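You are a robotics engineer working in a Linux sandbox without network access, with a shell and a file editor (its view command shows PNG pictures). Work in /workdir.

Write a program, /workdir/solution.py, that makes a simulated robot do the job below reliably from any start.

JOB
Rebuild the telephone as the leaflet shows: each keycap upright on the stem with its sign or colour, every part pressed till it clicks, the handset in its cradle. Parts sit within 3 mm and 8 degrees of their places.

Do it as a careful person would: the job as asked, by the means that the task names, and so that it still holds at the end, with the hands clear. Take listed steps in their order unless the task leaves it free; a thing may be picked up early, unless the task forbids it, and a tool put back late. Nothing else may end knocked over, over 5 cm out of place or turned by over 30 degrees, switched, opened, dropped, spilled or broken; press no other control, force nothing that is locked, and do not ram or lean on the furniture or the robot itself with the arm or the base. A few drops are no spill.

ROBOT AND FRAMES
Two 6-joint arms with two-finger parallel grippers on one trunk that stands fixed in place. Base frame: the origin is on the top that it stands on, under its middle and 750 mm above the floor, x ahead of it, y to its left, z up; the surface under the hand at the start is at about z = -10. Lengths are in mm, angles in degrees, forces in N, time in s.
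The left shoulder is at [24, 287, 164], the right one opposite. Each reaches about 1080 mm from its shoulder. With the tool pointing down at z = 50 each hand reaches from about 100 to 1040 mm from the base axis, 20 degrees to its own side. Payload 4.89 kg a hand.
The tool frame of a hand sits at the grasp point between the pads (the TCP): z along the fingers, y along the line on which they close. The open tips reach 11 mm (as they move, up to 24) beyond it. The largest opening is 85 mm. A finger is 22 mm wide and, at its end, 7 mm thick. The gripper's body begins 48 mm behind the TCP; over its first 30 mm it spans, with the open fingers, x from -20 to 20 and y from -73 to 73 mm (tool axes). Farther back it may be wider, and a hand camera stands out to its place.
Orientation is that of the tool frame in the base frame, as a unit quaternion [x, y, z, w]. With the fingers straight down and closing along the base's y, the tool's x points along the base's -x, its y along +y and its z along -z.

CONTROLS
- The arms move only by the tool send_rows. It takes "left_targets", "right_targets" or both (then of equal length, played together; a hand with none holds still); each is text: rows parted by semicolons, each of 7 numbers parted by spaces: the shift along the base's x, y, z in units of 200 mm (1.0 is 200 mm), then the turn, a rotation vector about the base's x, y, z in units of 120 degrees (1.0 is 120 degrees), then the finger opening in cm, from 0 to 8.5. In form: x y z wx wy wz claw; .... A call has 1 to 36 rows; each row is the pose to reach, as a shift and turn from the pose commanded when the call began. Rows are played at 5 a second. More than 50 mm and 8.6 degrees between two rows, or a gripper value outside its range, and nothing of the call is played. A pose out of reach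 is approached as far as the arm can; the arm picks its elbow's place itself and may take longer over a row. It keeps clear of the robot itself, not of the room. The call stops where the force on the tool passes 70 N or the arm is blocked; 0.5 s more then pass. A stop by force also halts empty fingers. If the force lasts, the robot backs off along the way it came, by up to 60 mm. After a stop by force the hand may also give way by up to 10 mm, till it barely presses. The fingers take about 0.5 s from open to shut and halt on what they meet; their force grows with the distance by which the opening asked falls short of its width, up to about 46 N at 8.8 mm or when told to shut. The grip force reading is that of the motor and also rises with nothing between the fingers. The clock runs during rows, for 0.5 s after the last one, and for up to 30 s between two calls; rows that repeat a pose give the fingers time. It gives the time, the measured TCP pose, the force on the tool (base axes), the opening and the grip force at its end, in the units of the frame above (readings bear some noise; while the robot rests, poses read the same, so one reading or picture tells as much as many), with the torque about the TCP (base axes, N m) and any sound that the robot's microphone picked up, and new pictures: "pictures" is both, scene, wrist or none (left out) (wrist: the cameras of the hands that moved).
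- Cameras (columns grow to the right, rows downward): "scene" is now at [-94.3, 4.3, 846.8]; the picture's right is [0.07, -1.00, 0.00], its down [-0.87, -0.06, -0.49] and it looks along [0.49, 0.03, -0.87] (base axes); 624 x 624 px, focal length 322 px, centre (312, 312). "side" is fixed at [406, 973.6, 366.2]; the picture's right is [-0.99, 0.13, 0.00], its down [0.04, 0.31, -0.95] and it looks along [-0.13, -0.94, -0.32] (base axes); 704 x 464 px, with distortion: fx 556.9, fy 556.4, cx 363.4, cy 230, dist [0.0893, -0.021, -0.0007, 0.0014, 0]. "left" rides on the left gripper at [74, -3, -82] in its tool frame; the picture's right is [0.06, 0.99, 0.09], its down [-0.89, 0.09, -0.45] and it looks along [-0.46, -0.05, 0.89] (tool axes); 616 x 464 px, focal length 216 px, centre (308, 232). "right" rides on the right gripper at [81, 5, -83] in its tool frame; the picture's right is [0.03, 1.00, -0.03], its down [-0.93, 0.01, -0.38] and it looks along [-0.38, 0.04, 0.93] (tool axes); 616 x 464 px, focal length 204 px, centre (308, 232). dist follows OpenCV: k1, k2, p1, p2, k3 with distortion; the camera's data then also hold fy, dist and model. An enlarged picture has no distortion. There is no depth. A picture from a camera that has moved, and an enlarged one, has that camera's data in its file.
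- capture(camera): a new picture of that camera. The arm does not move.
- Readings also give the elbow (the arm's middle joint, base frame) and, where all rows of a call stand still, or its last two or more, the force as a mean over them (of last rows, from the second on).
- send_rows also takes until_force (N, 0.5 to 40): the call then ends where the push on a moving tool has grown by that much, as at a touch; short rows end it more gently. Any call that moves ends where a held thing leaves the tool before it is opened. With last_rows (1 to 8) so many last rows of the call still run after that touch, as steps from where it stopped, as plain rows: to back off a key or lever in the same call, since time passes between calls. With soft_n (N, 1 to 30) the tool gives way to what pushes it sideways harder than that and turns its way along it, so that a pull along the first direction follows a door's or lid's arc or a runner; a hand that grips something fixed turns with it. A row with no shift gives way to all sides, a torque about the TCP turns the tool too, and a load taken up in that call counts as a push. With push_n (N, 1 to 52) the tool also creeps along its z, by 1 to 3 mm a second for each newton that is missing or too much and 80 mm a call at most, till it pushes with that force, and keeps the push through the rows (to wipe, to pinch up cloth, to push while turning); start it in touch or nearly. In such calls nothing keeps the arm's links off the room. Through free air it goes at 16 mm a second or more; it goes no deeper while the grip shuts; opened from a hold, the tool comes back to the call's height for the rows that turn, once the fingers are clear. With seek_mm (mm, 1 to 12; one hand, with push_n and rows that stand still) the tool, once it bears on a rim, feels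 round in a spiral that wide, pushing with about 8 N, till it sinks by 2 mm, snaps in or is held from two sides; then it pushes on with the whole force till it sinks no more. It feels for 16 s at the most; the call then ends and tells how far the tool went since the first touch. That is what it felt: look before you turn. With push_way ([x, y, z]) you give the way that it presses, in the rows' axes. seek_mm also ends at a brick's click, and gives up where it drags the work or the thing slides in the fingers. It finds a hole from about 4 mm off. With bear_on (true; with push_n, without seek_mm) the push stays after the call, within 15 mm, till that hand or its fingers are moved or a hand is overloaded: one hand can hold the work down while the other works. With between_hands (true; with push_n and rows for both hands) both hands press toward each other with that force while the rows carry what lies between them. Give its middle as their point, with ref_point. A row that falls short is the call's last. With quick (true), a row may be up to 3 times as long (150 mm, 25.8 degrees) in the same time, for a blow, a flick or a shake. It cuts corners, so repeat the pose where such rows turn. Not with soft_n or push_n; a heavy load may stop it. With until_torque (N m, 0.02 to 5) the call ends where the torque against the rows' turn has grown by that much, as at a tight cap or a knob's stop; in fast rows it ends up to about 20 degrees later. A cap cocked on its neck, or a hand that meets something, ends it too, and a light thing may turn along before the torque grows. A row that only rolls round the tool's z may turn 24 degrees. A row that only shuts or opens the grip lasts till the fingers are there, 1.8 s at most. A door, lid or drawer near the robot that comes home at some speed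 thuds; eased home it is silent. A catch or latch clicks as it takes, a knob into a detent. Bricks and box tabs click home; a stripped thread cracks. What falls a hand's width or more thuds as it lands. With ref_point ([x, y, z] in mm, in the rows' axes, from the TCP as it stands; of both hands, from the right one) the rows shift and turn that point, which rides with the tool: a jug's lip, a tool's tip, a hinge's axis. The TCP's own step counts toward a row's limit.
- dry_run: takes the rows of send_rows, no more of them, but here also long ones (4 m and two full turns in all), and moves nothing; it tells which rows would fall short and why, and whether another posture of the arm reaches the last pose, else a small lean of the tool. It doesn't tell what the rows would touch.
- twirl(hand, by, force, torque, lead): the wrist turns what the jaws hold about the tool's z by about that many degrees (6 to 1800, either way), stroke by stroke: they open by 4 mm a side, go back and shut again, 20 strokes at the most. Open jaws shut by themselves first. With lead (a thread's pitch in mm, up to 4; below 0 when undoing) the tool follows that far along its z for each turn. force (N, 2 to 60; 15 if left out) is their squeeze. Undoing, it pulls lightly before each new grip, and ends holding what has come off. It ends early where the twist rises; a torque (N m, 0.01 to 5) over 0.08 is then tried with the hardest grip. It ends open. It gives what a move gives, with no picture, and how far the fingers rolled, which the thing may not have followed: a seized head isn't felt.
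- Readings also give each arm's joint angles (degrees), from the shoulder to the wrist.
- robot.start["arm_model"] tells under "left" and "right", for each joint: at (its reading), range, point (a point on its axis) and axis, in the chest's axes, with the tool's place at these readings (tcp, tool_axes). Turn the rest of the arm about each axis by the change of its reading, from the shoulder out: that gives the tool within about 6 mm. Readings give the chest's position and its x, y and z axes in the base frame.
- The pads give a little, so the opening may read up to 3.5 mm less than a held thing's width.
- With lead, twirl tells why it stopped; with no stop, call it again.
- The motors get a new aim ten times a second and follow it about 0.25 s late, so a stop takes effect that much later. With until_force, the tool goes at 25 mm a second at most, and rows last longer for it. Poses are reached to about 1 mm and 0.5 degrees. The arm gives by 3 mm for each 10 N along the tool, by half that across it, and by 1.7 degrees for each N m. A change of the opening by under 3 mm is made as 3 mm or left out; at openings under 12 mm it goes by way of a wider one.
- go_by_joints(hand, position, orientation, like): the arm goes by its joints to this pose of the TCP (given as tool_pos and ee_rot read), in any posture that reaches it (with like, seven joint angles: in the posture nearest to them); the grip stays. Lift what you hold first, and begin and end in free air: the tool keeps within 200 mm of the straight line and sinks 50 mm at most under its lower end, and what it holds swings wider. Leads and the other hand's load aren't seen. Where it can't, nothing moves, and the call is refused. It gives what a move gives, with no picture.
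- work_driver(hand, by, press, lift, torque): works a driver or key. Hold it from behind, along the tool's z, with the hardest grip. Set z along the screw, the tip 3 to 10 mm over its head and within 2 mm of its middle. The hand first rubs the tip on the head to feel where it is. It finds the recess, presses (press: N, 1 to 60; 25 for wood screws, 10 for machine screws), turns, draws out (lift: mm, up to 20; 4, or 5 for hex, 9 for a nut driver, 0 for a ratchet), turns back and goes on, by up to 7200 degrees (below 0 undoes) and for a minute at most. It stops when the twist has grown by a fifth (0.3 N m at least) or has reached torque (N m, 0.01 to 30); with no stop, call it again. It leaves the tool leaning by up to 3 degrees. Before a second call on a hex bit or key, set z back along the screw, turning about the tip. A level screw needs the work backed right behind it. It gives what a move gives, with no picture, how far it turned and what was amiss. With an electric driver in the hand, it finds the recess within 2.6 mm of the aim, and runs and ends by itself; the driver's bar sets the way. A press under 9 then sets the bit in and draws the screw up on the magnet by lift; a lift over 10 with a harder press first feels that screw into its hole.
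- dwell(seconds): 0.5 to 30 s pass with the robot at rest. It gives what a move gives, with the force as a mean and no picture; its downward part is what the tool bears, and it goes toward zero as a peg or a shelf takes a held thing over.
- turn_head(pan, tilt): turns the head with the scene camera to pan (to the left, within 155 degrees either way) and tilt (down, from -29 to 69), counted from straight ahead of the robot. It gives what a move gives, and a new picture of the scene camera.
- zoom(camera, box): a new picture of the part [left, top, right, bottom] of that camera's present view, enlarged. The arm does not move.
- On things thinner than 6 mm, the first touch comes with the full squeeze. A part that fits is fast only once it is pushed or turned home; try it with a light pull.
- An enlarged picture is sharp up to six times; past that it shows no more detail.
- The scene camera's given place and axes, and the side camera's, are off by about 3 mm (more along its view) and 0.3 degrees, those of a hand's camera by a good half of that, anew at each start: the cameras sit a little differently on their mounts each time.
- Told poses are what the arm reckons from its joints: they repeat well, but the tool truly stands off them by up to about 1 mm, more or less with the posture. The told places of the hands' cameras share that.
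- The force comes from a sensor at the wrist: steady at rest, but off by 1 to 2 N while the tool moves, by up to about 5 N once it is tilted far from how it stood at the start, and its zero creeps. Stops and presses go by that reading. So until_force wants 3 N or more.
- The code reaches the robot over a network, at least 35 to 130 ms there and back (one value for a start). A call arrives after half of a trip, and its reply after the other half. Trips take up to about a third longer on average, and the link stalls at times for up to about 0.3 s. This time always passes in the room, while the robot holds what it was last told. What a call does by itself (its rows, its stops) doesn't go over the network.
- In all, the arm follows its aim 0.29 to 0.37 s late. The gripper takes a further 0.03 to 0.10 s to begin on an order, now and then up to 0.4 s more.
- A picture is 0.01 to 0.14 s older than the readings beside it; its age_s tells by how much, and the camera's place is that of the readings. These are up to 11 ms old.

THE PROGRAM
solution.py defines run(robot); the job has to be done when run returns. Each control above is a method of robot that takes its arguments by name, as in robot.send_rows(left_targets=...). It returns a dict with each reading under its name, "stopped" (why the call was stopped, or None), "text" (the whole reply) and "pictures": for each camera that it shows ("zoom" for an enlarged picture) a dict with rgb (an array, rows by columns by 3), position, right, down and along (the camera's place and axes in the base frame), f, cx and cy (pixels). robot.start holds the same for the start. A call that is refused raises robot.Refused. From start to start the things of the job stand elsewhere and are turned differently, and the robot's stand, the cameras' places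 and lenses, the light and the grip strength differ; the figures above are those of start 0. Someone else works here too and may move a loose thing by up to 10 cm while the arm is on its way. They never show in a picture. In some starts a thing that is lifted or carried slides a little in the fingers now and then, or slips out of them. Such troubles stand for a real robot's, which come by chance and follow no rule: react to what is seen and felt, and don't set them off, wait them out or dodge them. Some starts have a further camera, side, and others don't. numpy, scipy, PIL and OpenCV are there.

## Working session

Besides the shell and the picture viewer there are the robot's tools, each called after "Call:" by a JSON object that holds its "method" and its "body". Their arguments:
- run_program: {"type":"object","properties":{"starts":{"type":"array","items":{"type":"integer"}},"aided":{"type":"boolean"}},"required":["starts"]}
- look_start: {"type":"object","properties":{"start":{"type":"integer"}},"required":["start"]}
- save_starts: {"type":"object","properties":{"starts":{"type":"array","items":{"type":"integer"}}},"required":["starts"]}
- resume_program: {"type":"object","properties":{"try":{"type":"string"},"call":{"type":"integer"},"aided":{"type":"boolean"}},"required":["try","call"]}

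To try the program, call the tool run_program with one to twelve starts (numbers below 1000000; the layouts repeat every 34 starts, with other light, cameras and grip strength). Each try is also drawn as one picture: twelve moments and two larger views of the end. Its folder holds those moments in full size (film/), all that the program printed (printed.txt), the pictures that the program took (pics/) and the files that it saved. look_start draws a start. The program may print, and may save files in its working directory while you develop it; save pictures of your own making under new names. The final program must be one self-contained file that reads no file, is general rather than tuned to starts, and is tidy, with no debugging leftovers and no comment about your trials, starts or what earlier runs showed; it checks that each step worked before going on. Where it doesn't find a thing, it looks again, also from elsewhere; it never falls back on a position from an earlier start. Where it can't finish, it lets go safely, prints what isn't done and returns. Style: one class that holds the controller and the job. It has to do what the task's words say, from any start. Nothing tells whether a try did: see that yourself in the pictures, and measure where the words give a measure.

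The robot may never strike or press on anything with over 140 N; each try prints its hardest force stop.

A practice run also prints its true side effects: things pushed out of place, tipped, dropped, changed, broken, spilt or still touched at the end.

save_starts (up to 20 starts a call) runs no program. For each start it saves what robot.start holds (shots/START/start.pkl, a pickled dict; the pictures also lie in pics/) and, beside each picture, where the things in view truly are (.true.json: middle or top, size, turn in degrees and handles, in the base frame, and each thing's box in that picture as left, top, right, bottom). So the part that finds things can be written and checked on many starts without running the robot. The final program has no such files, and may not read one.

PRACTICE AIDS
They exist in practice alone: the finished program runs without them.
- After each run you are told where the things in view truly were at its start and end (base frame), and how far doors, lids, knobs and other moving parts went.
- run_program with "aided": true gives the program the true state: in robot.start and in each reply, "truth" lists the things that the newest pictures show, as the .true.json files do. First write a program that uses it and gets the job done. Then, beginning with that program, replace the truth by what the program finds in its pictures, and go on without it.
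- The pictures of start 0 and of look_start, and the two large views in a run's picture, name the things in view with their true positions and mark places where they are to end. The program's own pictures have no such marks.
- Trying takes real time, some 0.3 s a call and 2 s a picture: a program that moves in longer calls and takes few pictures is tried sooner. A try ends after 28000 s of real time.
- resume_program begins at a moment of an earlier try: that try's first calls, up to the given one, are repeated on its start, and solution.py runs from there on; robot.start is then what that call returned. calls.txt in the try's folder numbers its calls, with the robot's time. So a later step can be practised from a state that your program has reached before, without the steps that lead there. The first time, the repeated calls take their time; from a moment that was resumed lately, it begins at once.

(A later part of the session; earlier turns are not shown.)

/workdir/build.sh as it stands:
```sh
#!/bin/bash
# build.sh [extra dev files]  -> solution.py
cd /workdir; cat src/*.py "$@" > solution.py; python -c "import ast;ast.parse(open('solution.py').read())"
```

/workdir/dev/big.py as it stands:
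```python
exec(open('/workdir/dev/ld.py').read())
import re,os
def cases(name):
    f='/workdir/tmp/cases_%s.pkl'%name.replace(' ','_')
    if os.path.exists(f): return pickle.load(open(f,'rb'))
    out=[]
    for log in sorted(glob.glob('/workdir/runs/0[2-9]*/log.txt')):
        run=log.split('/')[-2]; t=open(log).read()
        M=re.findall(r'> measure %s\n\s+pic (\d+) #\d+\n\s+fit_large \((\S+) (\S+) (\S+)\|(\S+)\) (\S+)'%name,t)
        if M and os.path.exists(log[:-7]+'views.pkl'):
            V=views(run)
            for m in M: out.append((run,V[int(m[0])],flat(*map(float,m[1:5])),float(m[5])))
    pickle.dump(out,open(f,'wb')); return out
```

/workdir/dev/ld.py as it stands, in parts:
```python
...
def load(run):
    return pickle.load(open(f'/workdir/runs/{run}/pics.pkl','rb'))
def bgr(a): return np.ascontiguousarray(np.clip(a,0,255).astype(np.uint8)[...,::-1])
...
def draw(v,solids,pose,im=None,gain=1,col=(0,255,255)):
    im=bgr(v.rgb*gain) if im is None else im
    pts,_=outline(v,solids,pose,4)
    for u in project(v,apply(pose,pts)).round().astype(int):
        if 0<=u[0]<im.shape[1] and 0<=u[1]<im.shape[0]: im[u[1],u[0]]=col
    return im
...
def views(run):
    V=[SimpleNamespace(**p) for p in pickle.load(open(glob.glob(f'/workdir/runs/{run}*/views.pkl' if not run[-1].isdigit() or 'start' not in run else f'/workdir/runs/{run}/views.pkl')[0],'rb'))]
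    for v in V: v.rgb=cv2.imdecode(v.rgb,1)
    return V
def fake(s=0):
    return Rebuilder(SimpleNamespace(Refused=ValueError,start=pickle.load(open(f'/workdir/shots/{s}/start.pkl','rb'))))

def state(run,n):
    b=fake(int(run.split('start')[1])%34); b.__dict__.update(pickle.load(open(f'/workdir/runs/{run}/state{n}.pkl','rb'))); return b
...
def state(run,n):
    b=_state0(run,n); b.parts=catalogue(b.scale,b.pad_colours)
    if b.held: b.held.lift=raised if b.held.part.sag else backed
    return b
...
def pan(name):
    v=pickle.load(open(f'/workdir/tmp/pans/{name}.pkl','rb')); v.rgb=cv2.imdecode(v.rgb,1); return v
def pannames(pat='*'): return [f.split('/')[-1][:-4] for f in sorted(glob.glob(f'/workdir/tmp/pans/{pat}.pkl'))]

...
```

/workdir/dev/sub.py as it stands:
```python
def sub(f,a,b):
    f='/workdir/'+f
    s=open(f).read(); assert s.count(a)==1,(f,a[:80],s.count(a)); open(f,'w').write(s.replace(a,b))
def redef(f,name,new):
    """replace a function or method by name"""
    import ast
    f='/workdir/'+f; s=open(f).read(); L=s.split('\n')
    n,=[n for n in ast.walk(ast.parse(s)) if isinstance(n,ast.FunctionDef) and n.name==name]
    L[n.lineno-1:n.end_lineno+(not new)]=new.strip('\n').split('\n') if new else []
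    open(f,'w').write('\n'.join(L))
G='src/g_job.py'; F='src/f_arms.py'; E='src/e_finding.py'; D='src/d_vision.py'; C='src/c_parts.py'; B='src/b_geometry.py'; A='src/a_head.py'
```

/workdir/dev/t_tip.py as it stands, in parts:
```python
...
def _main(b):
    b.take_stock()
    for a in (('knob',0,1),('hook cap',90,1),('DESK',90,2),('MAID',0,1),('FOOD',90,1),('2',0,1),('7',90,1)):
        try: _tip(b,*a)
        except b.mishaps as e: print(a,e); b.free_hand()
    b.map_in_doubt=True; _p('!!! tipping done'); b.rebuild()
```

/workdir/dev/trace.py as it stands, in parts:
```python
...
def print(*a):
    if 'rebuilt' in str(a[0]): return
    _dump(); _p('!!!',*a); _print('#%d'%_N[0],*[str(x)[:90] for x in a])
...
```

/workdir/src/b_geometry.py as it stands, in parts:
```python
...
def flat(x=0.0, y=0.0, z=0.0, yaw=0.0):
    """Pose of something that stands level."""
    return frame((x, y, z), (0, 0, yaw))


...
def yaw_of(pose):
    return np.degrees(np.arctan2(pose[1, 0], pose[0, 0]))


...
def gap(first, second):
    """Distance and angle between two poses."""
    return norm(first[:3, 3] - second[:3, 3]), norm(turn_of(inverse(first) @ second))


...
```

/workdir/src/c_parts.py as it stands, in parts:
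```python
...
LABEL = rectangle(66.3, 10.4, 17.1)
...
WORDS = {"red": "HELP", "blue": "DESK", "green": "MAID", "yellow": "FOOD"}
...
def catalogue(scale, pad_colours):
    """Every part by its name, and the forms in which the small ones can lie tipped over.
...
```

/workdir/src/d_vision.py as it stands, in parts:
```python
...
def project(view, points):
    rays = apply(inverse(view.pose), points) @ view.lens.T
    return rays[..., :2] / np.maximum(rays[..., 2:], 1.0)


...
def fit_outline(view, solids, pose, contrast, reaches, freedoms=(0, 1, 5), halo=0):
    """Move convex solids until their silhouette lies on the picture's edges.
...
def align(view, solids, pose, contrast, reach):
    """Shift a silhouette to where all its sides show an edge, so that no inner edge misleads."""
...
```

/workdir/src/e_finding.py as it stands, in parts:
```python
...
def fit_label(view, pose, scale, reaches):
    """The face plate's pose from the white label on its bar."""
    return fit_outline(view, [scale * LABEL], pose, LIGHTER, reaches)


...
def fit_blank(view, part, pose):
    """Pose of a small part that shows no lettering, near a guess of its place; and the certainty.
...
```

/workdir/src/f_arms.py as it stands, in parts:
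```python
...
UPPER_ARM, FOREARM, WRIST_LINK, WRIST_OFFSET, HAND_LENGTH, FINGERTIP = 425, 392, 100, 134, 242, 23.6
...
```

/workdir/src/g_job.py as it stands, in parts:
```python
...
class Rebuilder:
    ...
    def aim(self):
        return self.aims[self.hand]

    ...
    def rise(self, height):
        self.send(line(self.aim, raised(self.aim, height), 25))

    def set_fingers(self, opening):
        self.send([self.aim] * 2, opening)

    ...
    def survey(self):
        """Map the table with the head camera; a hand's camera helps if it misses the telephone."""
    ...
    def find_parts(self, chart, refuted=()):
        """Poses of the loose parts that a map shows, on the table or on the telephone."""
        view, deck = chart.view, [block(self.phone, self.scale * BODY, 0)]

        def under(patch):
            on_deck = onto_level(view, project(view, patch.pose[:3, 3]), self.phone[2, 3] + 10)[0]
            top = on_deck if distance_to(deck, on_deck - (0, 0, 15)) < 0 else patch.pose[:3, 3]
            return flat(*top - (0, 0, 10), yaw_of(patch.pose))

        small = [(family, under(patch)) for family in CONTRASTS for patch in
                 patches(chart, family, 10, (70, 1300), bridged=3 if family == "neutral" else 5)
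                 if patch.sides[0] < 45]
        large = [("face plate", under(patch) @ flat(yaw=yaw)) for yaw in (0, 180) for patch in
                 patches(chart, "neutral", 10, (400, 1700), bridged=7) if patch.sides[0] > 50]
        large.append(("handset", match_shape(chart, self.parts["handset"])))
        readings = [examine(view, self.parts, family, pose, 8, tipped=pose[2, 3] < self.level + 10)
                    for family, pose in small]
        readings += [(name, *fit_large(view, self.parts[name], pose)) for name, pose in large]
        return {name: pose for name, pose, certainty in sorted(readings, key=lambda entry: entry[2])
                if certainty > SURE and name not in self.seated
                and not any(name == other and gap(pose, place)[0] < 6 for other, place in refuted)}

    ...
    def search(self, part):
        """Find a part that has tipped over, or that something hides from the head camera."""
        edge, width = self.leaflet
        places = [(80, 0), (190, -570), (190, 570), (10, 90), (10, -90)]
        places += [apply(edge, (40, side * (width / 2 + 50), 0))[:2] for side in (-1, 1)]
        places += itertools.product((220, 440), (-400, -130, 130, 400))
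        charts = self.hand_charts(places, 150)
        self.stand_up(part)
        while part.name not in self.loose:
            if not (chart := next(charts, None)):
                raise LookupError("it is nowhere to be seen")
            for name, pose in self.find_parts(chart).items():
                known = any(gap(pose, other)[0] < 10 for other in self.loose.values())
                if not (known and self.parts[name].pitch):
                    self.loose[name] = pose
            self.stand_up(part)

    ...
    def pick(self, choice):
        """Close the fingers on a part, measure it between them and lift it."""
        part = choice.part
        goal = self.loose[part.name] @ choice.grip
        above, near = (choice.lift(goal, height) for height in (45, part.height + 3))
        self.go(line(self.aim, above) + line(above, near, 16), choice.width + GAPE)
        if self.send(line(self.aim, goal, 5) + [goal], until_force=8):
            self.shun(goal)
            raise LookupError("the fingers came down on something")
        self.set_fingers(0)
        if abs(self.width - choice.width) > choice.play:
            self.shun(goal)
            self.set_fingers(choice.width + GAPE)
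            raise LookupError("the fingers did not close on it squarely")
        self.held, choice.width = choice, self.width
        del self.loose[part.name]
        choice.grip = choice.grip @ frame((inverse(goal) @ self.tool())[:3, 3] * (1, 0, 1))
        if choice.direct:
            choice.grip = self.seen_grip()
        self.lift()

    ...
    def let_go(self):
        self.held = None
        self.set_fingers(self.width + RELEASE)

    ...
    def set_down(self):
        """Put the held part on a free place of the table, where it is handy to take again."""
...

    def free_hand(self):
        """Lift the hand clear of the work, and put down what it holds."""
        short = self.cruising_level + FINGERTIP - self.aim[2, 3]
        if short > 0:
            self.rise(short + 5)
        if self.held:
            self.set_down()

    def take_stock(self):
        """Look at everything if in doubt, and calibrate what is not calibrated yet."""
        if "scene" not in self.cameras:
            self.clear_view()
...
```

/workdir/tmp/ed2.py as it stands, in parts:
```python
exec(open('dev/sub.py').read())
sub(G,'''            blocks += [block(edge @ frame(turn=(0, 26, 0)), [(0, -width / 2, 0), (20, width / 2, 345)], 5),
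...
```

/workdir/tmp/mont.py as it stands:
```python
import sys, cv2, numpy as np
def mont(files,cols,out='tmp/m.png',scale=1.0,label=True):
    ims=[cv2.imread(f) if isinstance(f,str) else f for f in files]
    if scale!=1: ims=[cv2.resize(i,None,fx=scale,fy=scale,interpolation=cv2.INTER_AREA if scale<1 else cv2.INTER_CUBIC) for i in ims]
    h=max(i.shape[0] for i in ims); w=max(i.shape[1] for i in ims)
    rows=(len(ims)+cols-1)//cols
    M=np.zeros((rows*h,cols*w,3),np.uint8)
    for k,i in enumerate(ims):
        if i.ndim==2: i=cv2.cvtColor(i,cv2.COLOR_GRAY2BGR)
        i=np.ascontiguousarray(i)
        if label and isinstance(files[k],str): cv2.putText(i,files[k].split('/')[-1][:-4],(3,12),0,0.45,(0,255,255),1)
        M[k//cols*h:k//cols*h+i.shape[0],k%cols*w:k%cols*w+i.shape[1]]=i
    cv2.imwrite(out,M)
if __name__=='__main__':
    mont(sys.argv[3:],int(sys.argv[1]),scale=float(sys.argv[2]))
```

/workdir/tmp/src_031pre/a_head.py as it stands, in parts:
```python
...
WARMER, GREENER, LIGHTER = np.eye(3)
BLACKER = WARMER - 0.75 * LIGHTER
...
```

```bash
cd /workdir && python - <<'EOF'
exec(open('dev/sub.py').read())
redef(E,'fit_large','''
def fit_plate(view, plate, pose):
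    """The face plate's label tells where it lies, and its rim which way round."""
    pose = align(view, [plate.scale * LABEL], pose, LIGHTER, 20)
    pose, share = fit_label(view, pose, plate.scale, (3, 1.5, 0.8))
    return [(turned, share * fit_outline(view, plate.solids, turned, WARMER, (3, 3))[1])
            for turned in (pose, pose @ flat(yaw=180))]


def fit_handset(view, handset, pose):
    """The handset's outline, sought close to a guess and farther off."""
    pose, _ = fit_outline(view, handset.solids, pose, BLACKER, (12, 12, 6, 6, 3))
    guesses = [align(view, handset.solids, pose, BLACKER, reach) for reach in (6, 30)]
    return [fit_outline(view, handset.solids, guess, BLACKER, (3, 3)) for guess in guesses]


def fit_large(view, part, pose):
    """Pose of the face plate or the handset near a guess, and the certainty."""
    fits = (fit_handset if part.name == "handset" else fit_plate)(view, part, pose)
    pose, share = max(fits, key=lambda fit: fit[1])
    return pose, share ** 0.3
''')
sub(G,'''        large = [("face plate", under(patch) @ flat(yaw=yaw)) for yaw in (0, 180) for patch in
''','''        large = [("face plate", under(patch)) for patch in
''')
EOF
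cat > tmp/t3.py <<'EOF'
exec(open('/workdir/dev/ld.py').read())
from multiprocessing import Pool
cv2.setNumThreads(1)
_fl=fit_large
def examine(*a,**k): return 'x',flat(),0
def one(n):
    global fit_large
    R=[]
    def fit_large(v,p,g):
        r=_fl(v,p,g)
        if r[1]>.6: R.append('%s %.2f'%(p.name[0],r[1]))
        return r
    v=pan(n); b=fake(0); b.park=lambda:0; b.panorama=lambda *a:v
    try: b.survey()
    except Exception as e: return n+' '+repr(e)[:40]
    return n[:3]+':'+n[9:]+' '+' '.join(R)
with Pool(4) as P: print(' | '.join(P.map(one,pannames('*_0'))))
EOF
nproc; OMP_NUM_THREADS=1 python tmp/t3.py
```

```text
2
006:0_0 f 0.93 h 0.92 | 006:10_0 f 0.92 h 0.93 | 008:11_0 f 1.00 h 0.94 | 008:12_0 f 0.85 h 0.95 | 008:16_0 f 0.99 h 0.94 | 008:18_0 f 0.91 h 0.96 | 008:1_0 f 0.85 h 0.91 | 008:2_0 f 0.92 h 0.96 | 008:3_0 f 1.00 h 0.95 | 008:4_0 f 0.94 h 0.96 | 008:6_0 f 0.94 h 0.96 | 008:8_0 f 0.88 h 0.90 | 020:3_0 f 0.93 h 0.96 | 020:4_0 f 0.82 h 0.95 | 020:5_0 f 0.81 h 0.93 | 020:6_0 f 0.92 h 0.96 | 020:7_0 f 0.85 h 0.94 | 020:8_0 f 0.82 h 0.91 | 021:10_0 f 0.94 h 0.96 | 021:11_0 f 1.00 h 0.94 | 021:12_0 f 0.81 h 0.96 | 021:13_0 f 0.81 h 0.99 | 021:14_0 f 0.81 h 0.97 | 021:15_0 f 0.94 h 0.92 | 021:16_0 f 0.91 h 0.92 | 021:9_0 f 0.89 h 0.96 | 022:17_0 f 0.92 h 0.98 | 022:18_0 f 0.88 h 0.96 | 022:19_0 f 1.00 h 0.91 | 022:3_0 f 0.93 h 0.95 | 022:4_0 f 0.85 h 0.95 | 022:6_0 f 0.93 h 0.96 | 022:7_0 f 0.86 h 0.94 | 022:8_0 f 0.81 h 0.91 | 026:34_0 f 0.83 h 0.93 | 026:35_0 f 0.85 h 0.91 | 026:36_0 f 1.00 h 0.96 | 026:37_0 f 0.83 h 0.95 | 026:38_0 f 0.99 h 0.94 | 026:45_0 f 0.81 h 0.94 | 026:47_0 f 0.80 h 1.00 | 026:50_0 f 1.00 h 0.91 | 027:0_0 f 0.92 h 0.92 | 027:2_0 f 0.92 h 0.97 | 027:4_0 f 0.83 h 0.94 | 028:0_0 f 0.91 h 0.92 | 028:3_0 f 0.94 h 0.95 | 028:4_0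 f 0.82 h 0.95 | 028:6_0 f 0.90 h 0.96 | 030:37_0 f 0.86 h 0.95 | 030:39_0 f 1.00 h 0.93 | 030:40_0 f 0.96 h 0.96 | 030:41_0 f 0.81 h 0.96 | 030:42_0 f 0.91 h 0.93 | 030:43_0 f 1.00 h 0.97 | 030:44_0 f 0.92 h 0.96 | 030:46_0 f 0.81 h 0.95 | 031:48_0 f 0.98 h 0.96 | 031:49_0 f 0.99 h 0.93 | 031:51_0 f 1.00 h 0.96 | 031:52_0 f 0.80 h 0.96 | 032:53_0 f 1.00 h 0.88 | 032:68_0 f 0.81 h 0.93 | 032:69_0 f 0.92 h 0.91 | 032:70_0 f 1.00 h 0.96 | 032:72_0 f 0.81 h 0.95 | 032:79_0 f 0.89 h 0.93 | 032:81_0 f 0.87 h 1.00 | 032:84_0 f 1.00 h 0.89
```

```bash
cd /workdir && cat > tmp/t4.py <<'EOF'
exec(open('/workdir/dev/ld.py').read())
import os
if not os.path.exists('tmp/plate_head.pkl'):
    C=[]
    def examine(*a,**k): return 'x',flat(),0
    def match_shape(*a): return flat()
    _fl=fit_large
    def fit_large(v,p,g):
        if p.name=='handset': return g,0
        r=_fl(v,p,g)
        if r[1]>.6:
            c=project(v,g[:3,3]).astype(int); lo=np.maximum(c-450,0)
            w=SimpleNamespace(rgb=v.rgb[lo[1]:c[1]+450,lo[0]:c[0]+450].copy(),pose=v.pose,lens=v.lens-np.array([[0,0,lo[0]],[0,0,lo[1]],[0,0,0]]))
            C.append((n,w,p,g))
        return r
    for n in pannames('0[23]*_0'):
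        v=pan(n); b=fake(0); b.park=lambda:0; b.panorama=lambda *a:v; b.survey()
    pickle.dump(C,open('tmp/plate_head.pkl','wb'))
C=pickle.load(open('tmp/plate_head.pkl','rb'))
ims=[]
for n,v,p,g in C[-20:]:
    a=align(v,[p.scale*LABEL],g,LIGHTER,20)
    q,ls=fit_label(v,a,p.scale,(3,1.5,.8))
    print(n,'%.1f %.1f | %.1f %.1f'%(*gap(a,g),*gap(a,q)),'%.2f'%ls,np.array([[fit_outline(v,p.solids,q@flat(yaw=y),c,(3,3))[1] for y in (0,180)] for c in (BLACKER,WARMER)]).ravel())
EOF
python tmp/t4.py
```

```text
030_start37_0 5.9 0.0 | 1.3 0.1 1.00 [0.43 1.   0.27 0.6 ]
030_start39_0 3.5 0.0 | 0.4 0.0 1.00 [0.44 1.   0.43 1.  ]
030_start40_0 5.3 0.0 | 0.7 0.1 1.00 [1.   0.43 0.89 0.43]
030_start41_0 5.9 0.0 | 1.2 0.1 1.00 [0.92 0.42 0.49 0.27]
030_start42_0 7.5 0.0 | 0.9 0.1 1.00 [1.   0.43 0.71 0.27]
030_start43_0 7.5 0.0 | 1.1 0.1 1.00 [0.43 1.   0.43 1.  ]
030_start44_0 5.3 0.0 | 0.6 0.2 1.00 [0.42 1.   0.42 0.77]
030_start46_0 6.5 0.0 | 0.2 0.2 1.00 [1.   0.44 0.49 0.26]
031_start48_0 6.1 0.0 | 1.3 0.0 1.00 [1.   0.43 0.95 0.41]
031_start49_0 4.2 0.0 | 1.0 0.0 1.00 [0.43 1.   0.42 0.98]
031_start51_0 4.2 0.0 | 0.2 0.0 1.00 [0.44 1.   0.43 1.  ]
031_start52_0 6.1 0.0 | 0.9 0.1 1.00 [0.43 0.8  0.26 0.48]
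032_start53_0 4.2 0.0 | 0.6 0.0 1.00 [0.43 1.   0.4  1.  ]
032_start68_0 4.5 0.0 | 1.3 0.1 1.00 [0.45 1.   0.26 0.5 ]
032_start69_0 3.4 0.0 | 0.5 0.0 1.00 [0.35 0.75 0.37 0.76]
032_start70_0 3.4 0.0 | 0.9 0.3 1.00 [0.43 1.   0.43 1.  ]
032_start72_0 4.9 0.0 | 1.1 0.1 1.00 [1.   0.42 0.5  0.28]
032_start79_0 5.9 0.0 | 1.4 0.0 1.00 [0.45 1.   0.3  0.68]
032_start81_0 5.9 0.0 | 1.5 0.1 1.00 [1.   0.45 0.63 0.27]
032_start84_0 3.5 0.0 | 0.9 0.2 1.00 [1.   0.45 1.   0.45]
```

```bash
cd /workdir && python - <<'EOF'
exec(open('dev/sub.py').read())
sub(E,'turned, WARMER, (3, 3))','turned, BLACKER, (3, 3))')
EOF
for r in "031_start49 DESK" "032_start69 DESK" "032_start70 2" "032_start84 FOOD"; do set -- $r; grep '< survey' runs/$1/log.txt | grep -o "'$2': '[^']*'" | tr '\n' ' '; echo; done; grep -A2 '> track_phone' runs/032_start68/log.txt | grep fit_outline | cut -c19-100 | paste - - ; grep -B3 '!!! 9' runs/032_start68/log.txt; grep -A60 '!!! hook cap: it is not' runs/032_start68/log.txt | grep -E 'examine|survey|!!!|pic|stand_up' | cut -c1-200 | head -20
```

```text
'DESK': '(20.3 -70.7 -5.0|12.2)' 'DESK': '(-13.4 -161.8 -1.3|-2.5)' 
'DESK': '(363.4 160.1 -5.0|-133.3)' 'DESK': '(450.3 208.9 -7.7|-122.5)' 
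'2': '(442.2 -95.4 -5.0|133.5)' '2': '(509.0 -109.1 -3.8|131.0)' 
'FOOD': '(123.2 -112.4 -5.0|108.9)' 'FOOD': '(129.1 -35.5 -3.8|118.1)' 
(315.9 78.2 22.5|-86.6) d(0.8 0.2 0.0|0.1) 0.95	(315.2 78.6 22.5|-86.7) d(-0.4 -0.7 0.0|-0.2) 0.72
(315.9 78.3 22.5|-86.6) d(0.3 0.6 0.0|0.1) 0.88	(315.5 78.3 22.5|-86.7) d(-0.1 -0.4 0.0|-0.1) 0.84
(315.0 79.2 22.5|-86.7) d(-0.9 -0.4 0.0|0.0) 0.84	(315.0 79.5 22.5|-86.7) d(-0.4 -0.0 0.0|-0.1) 0.71
(315.4 78.9 22.5|-86.9) d(0.6 0.4 0.0|-0.2) 0.84	(315.4 79.1 22.5|-86.8) d(-0.2 0.1 0.0|0.1) 0.74
(315.0 79.2 22.5|-86.8) d(-0.1 -0.4 0.0|0.1) 0.82	(315.1 79.1 22.5|-86.8) d(0.1 0.1 0.0|0.0) 0.88
(312.0 84.7 22.5|-84.1) d(-5.7 -2.9 0.0|2.7) 0.36	(313.4 70.9 22.5|-84.2) d(-1.1 0.2 0.0|0.5) 0.65
(314.2 70.2 22.5|-84.1) d(0.8 0.8 0.0|0.1) 0.91	(313.3 70.9 22.5|-84.1) d(-0.8 -0.8 0.0|-0.0) 0.59
(313.3 70.6 22.5|-84.2) d(0.3 0.0 0.0|-0.0) 0.80	(313.2 71.6 22.5|-84.6) d(-1.0 0.0 0.0|-0.4) 0.94
(313.4 71.0 22.5|-84.5) d(0.6 0.1 0.0|0.1) 0.89	(313.4 70.5 22.5|-84.4) d(0.5 -0.0 0.0|0.1) 0.71
(313.2 71.0 22.5|-85.0) d(0.2 -0.2 0.0|-0.0) 1.00	(312.9 70.5 22.5|-85.0) d(-0.0 0.2 0.0|-0.0) 1.00
(313.9 70.6 22.5|-84.4) d(-0.0 1.0 0.0|0.6) 1.00	
  > track_phone 9
      pic 54 #208
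      fit_outline (312.0 84.7 22.5|-84.1) d(-5.7 -2.9 0.0|2.7) 0.36
!!! 9: the telephone is not where it was
!!! hook cap: it is not where it was
  > survey
  < survey phone (312.9 70.8 22.5|-85.0) s 0.998 missing [] {'handset': '(453.2 410.4 -9.4|2.5)', 'hook cap': '(172.9 -78.2 -9.4|46.2)', 'knob': '(230.3 403.9 -9.4|0.0)'}
      pic 85 #373
      examine hook cap (173.2 -76.2 -9.4|46.6) 0.674
!!! hook cap: it is not where it was
  > survey
  < survey phone (312.9 70.9 22.5|-85.0) s 0.998 missing ['hook cap'] {'handset': '(453.2 410.4 -9.4|2.5)', 'knob': '(230.3 403.9 -9.4|0.0)'}
      pic 86 #394
      examine knob (228.8 404.0 -9.4|0.0) 0.965
  > pick
  < pick held (0.3 0.0 28.0|-60.0)
      pic 87 #400
  > stand_up hook cap
      pic 88 #414
      pic 89 #415
      pic 90 #416
      pic 91 #417
      pic 92 #418
      pic 93 #419
```

```bash
cd /workdir && grep -B38 '!!! 9' runs/032_start68/log.txt | cut -c1-130 | grep -v 'pic \|seen_grip' | head -24; grep -E 'examine hook' runs/032_start68/log.txt; python - <<'EOF'
exec(open('/workdir/dev/ld.py').read())
V=views('032_start68')
ims=[]
for k in (83,84,85):
    v=V[k]; P=catalogue(v.scale,list(WORDS)); part=P['hook cap']
    g=flat(182,-81,-9.4) if k==83 else flat(173,-77,-9.4)
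    p,c=fit_blank(v,part,g); print(p[:3,3],yaw_of(p),c,fit_outline(v,part.solids,p,WARMER,(1.5,1.1),halo=1.5)[1])
    ims.append(draw(v,part.solids,p))
ims.append(bgr(V[54].rgb))
mont(ims,2,scale=.8)
EOF
```

```text
      #190 t=263.3 r n=20 [285.9, 225.5, 83.8] F [-0.2, 0.0, -0.1] w 13.9   
      #191 t=267.1 r n=16 [314.6, 87.9, 83.3] F [0.1, -0.1, 0.2] w 13.9   
  > track_phone 2
      fit_outline (315.1 79.1 22.5|-86.8) d(0.1 0.1 0.0|0.0) 0.88
      #194 t=269.2 r n=6 [315.0, 87.1, 52.1] F [1.5, -2.4, 2.2] w 13.9   
  > press 30
      #195 t=270.7 r n=4 [315.7, 87.1, 50.8] F [0.7, -8.8, 25.4] w 13.9 snap  
      #196 t=271.5 r n=1 [315.6, 87.1, 50.8] F [3.3, -5.2, 4.4] w 13.9   
      #197 t=273.6 r n=2 [316.0, 87.1, 50.8] F [2.3, -1.0, 0.6] w 18.0   
      #198 t=274.6 r n=2 [314.1, 87.5, 82.9] F [0.2, -1.6, -0.6] w 18.0   
  > mount 9
  > approach 9
      #199 t=278.4 r n=13 [283.9, 315.9, 82.8] F [0.2, -0.3, -0.2] w 27.2   
  > measure 9
      examine 9 (283.0 316.3 -9.4|-88.5) 0.981
  < approach right w 18.0 lean -0 cost 1.7 direct True
  > pick
      #201 t=280.3 r n=5 [283.1, 315.8, 34.8] F [0.5, 0.0, 1.0] w 27.2   
      #202 t=282.0 r n=5 [282.9, 315.7, 19.0] F [0.2, -0.2, 0.8] w 27.2   
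      #203 t=283.2 r n=2 [283.0, 316.0, 18.9] F [0.4, 0.1, 3.3] w 18.0   
      #205 t=284.6 r n=3 [282.4, 316.0, 82.9] F [0.0, 0.2, -0.2] w 18.0   
  < pick held (-0.2 0.3 28.3|-90.0)
  > insert
      #206 t=287.1 r n=9 [265.3, 43.9, 82.9] F [0.3, 0.7, -0.1] w 18.0   
      examine hook cap (182.4 -81.4 -9.4|77.7) 0.989
      examine hook cap (173.3 -77.0 -9.4|46.4) 0.653
      examine hook cap (173.2 -76.2 -9.4|46.6) 0.674
      examine hook cap on its side (171.6 -79.1 -9.4|136.3) 0.970
      examine hook cap on its side (230.1 -60.1 -9.4|135.4) 0.970
      examine hook cap (139.0 -151.1 -9.4|-39.3) 1.000
      examine hook cap (139.3 -150.9 -9.4|-39.4) 1.000
[182.37 -81.36  -9.4 ] 77.73892336867334 0.9943019479194254 0.9772727272727273
[173.35 -77.01  -9.4 ] 46.40071449301048 0.6534265774628634 0.42696629213483145
[173.16 -76.17  -9.4 ] 46.55511238808278 0.674199862463242 0.45454545454545453
```

View /workdir/tmp/m.png

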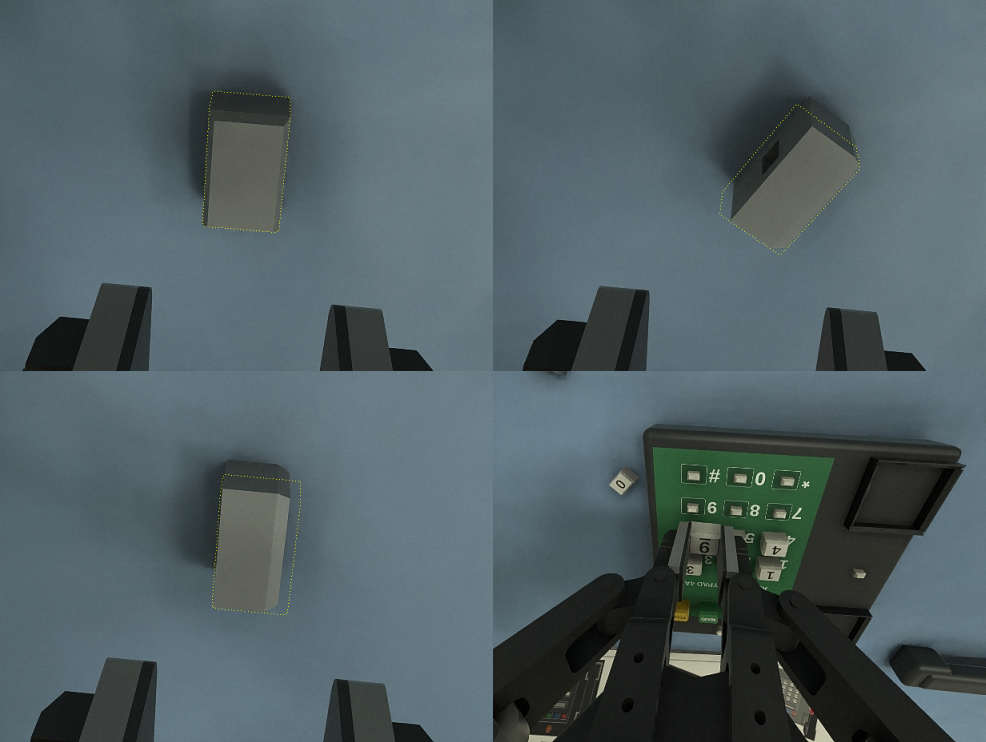

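```bash
cd /workdir && python - <<'EOF'
exec(open('dev/sub.py').read())
sub(G,'''        self.set_fingers(0)
        if abs(''','''        for opening in (choice.width - 1, 0):
            self.set_fingers(opening)
        if abs(''')
sub(G,'"""Close the fingers on a part, measure it between them and lift it."""','"""Close the fingers on a part, gently at first; measure it between them and lift it."""')
sub(G,'''        short = self.cruising_level + FINGERTIP - self.aim[2, 3]
''','''        if not self.held and self.width > self.openings[self.hand] + 0.7:
            self.let_go()
        short = self.cruising_level + FINGERTIP - self.aim[2, 3]
''')
sub(G,'''                raise LookupError("it is nowhere to be seen")''','''                self.mirages.clear()
                raise LookupError("it is nowhere to be seen")''')
EOF
grep -A14 '> pick' runs/032_start72/log.txt | grep -E '^ +#' | head -8 | cut -c1-100; grep -B25 '!!! face plate: no hand' runs/032_start79/log.txt | grep -v pic | cut -c1-150; python - <<'EOF'
exec(open('/workdir/dev/ld.py').read())
b=state('032_start79',833); print({k:(p[:3,3],yaw_of(p)) for k,p in b.loose.items()})
EOF
```

```text
      #45 t=64.5 r n=5 [168.8, 205.8, 40.6] F [0.2, -0.4, -0.2] w 23.2   
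      #46 t=66.2 r n=5 [168.8, 205.1, 24.1] F [0.0, -0.4, -0.3] w 23.2   
      #47 t=67.5 r n=2 [168.8, 205.1, 24.3] F [-0.2, -0.5, 0.2] w 14.5   
      #49 t=69.0 r n=3 [168.6, 205.7, 88.3] F [0.3, -0.2, -1.2] w 14.5   
      #50 t=71.1 r n=7 [304.8, 73.4, 88.4] F [0.1, 0.2, -0.4] w 14.5   
      #60 t=83.2 r n=5 [426.3, 332.2, 40.3] F [0.0, -0.8, -0.5] w 23.2   
      #61 t=85.0 r n=5 [425.6, 332.4, 24.1] F [-0.1, -0.3, -0.6] w 23.2   
      #62 t=86.3 r n=2 [425.7, 332.4, 24.2] F [0.2, -0.3, 0.0] w 14.5   
      #813 t=1084.7 l n=21 [313.4, 374.8, 110.3] F [1.7, -1.3, -0.5] w 32.4   
  > stand_up face plate
      route via 1
      #820 t=1095.3 l n=22 [508.4, -331.2, 109.9] F [1.8, 0.2, -1.4] w 32.4   
  > stand_up face plate
      #827 t=1100.4 l n=8 [475.7, -94.1, 136.3] F [0.5, -1.0, -0.4] w 32.4   
  > stand_up face plate
!!! face plate: no hand can get at it
{'handset': (array([327.64,  -0.19,  -7.47]), np.float64(98.58504508255974)), 'hook cap': (array([223.34, 212.45,  -7.47]), np.float64(-138.22699935466565)), 'knob': (array([ 173.59, -198.84,   -7.47]), np.float64(0.0)), 'face plate': (array([ 609.75, -282.44,   -7.47]), np.float64(156.75406218865788))}
```

```bash
cd /workdir && python - <<'EOF'
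exec(open('dev/sub.py').read())
redef(G,'free_hand','''
    def free_hand(self):
        """Undo an unfinished grip, lift the hand clear of the work, and put down what it holds."""
        short = self.cruising_level + FINGERTIP - self.aim[2, 3]
        if short > 0:
            if not self.held and self.width > self.openings[self.hand] + 0.7:
                self.let_go()
            self.rise(short + 5)
        if self.held:
            self.set_down()
''')
sub(E,'return pose, share ** 0.3','return pose, share ** 0.4')
EOF
./build.sh dev/trace.py
```

```text
(no output)
```

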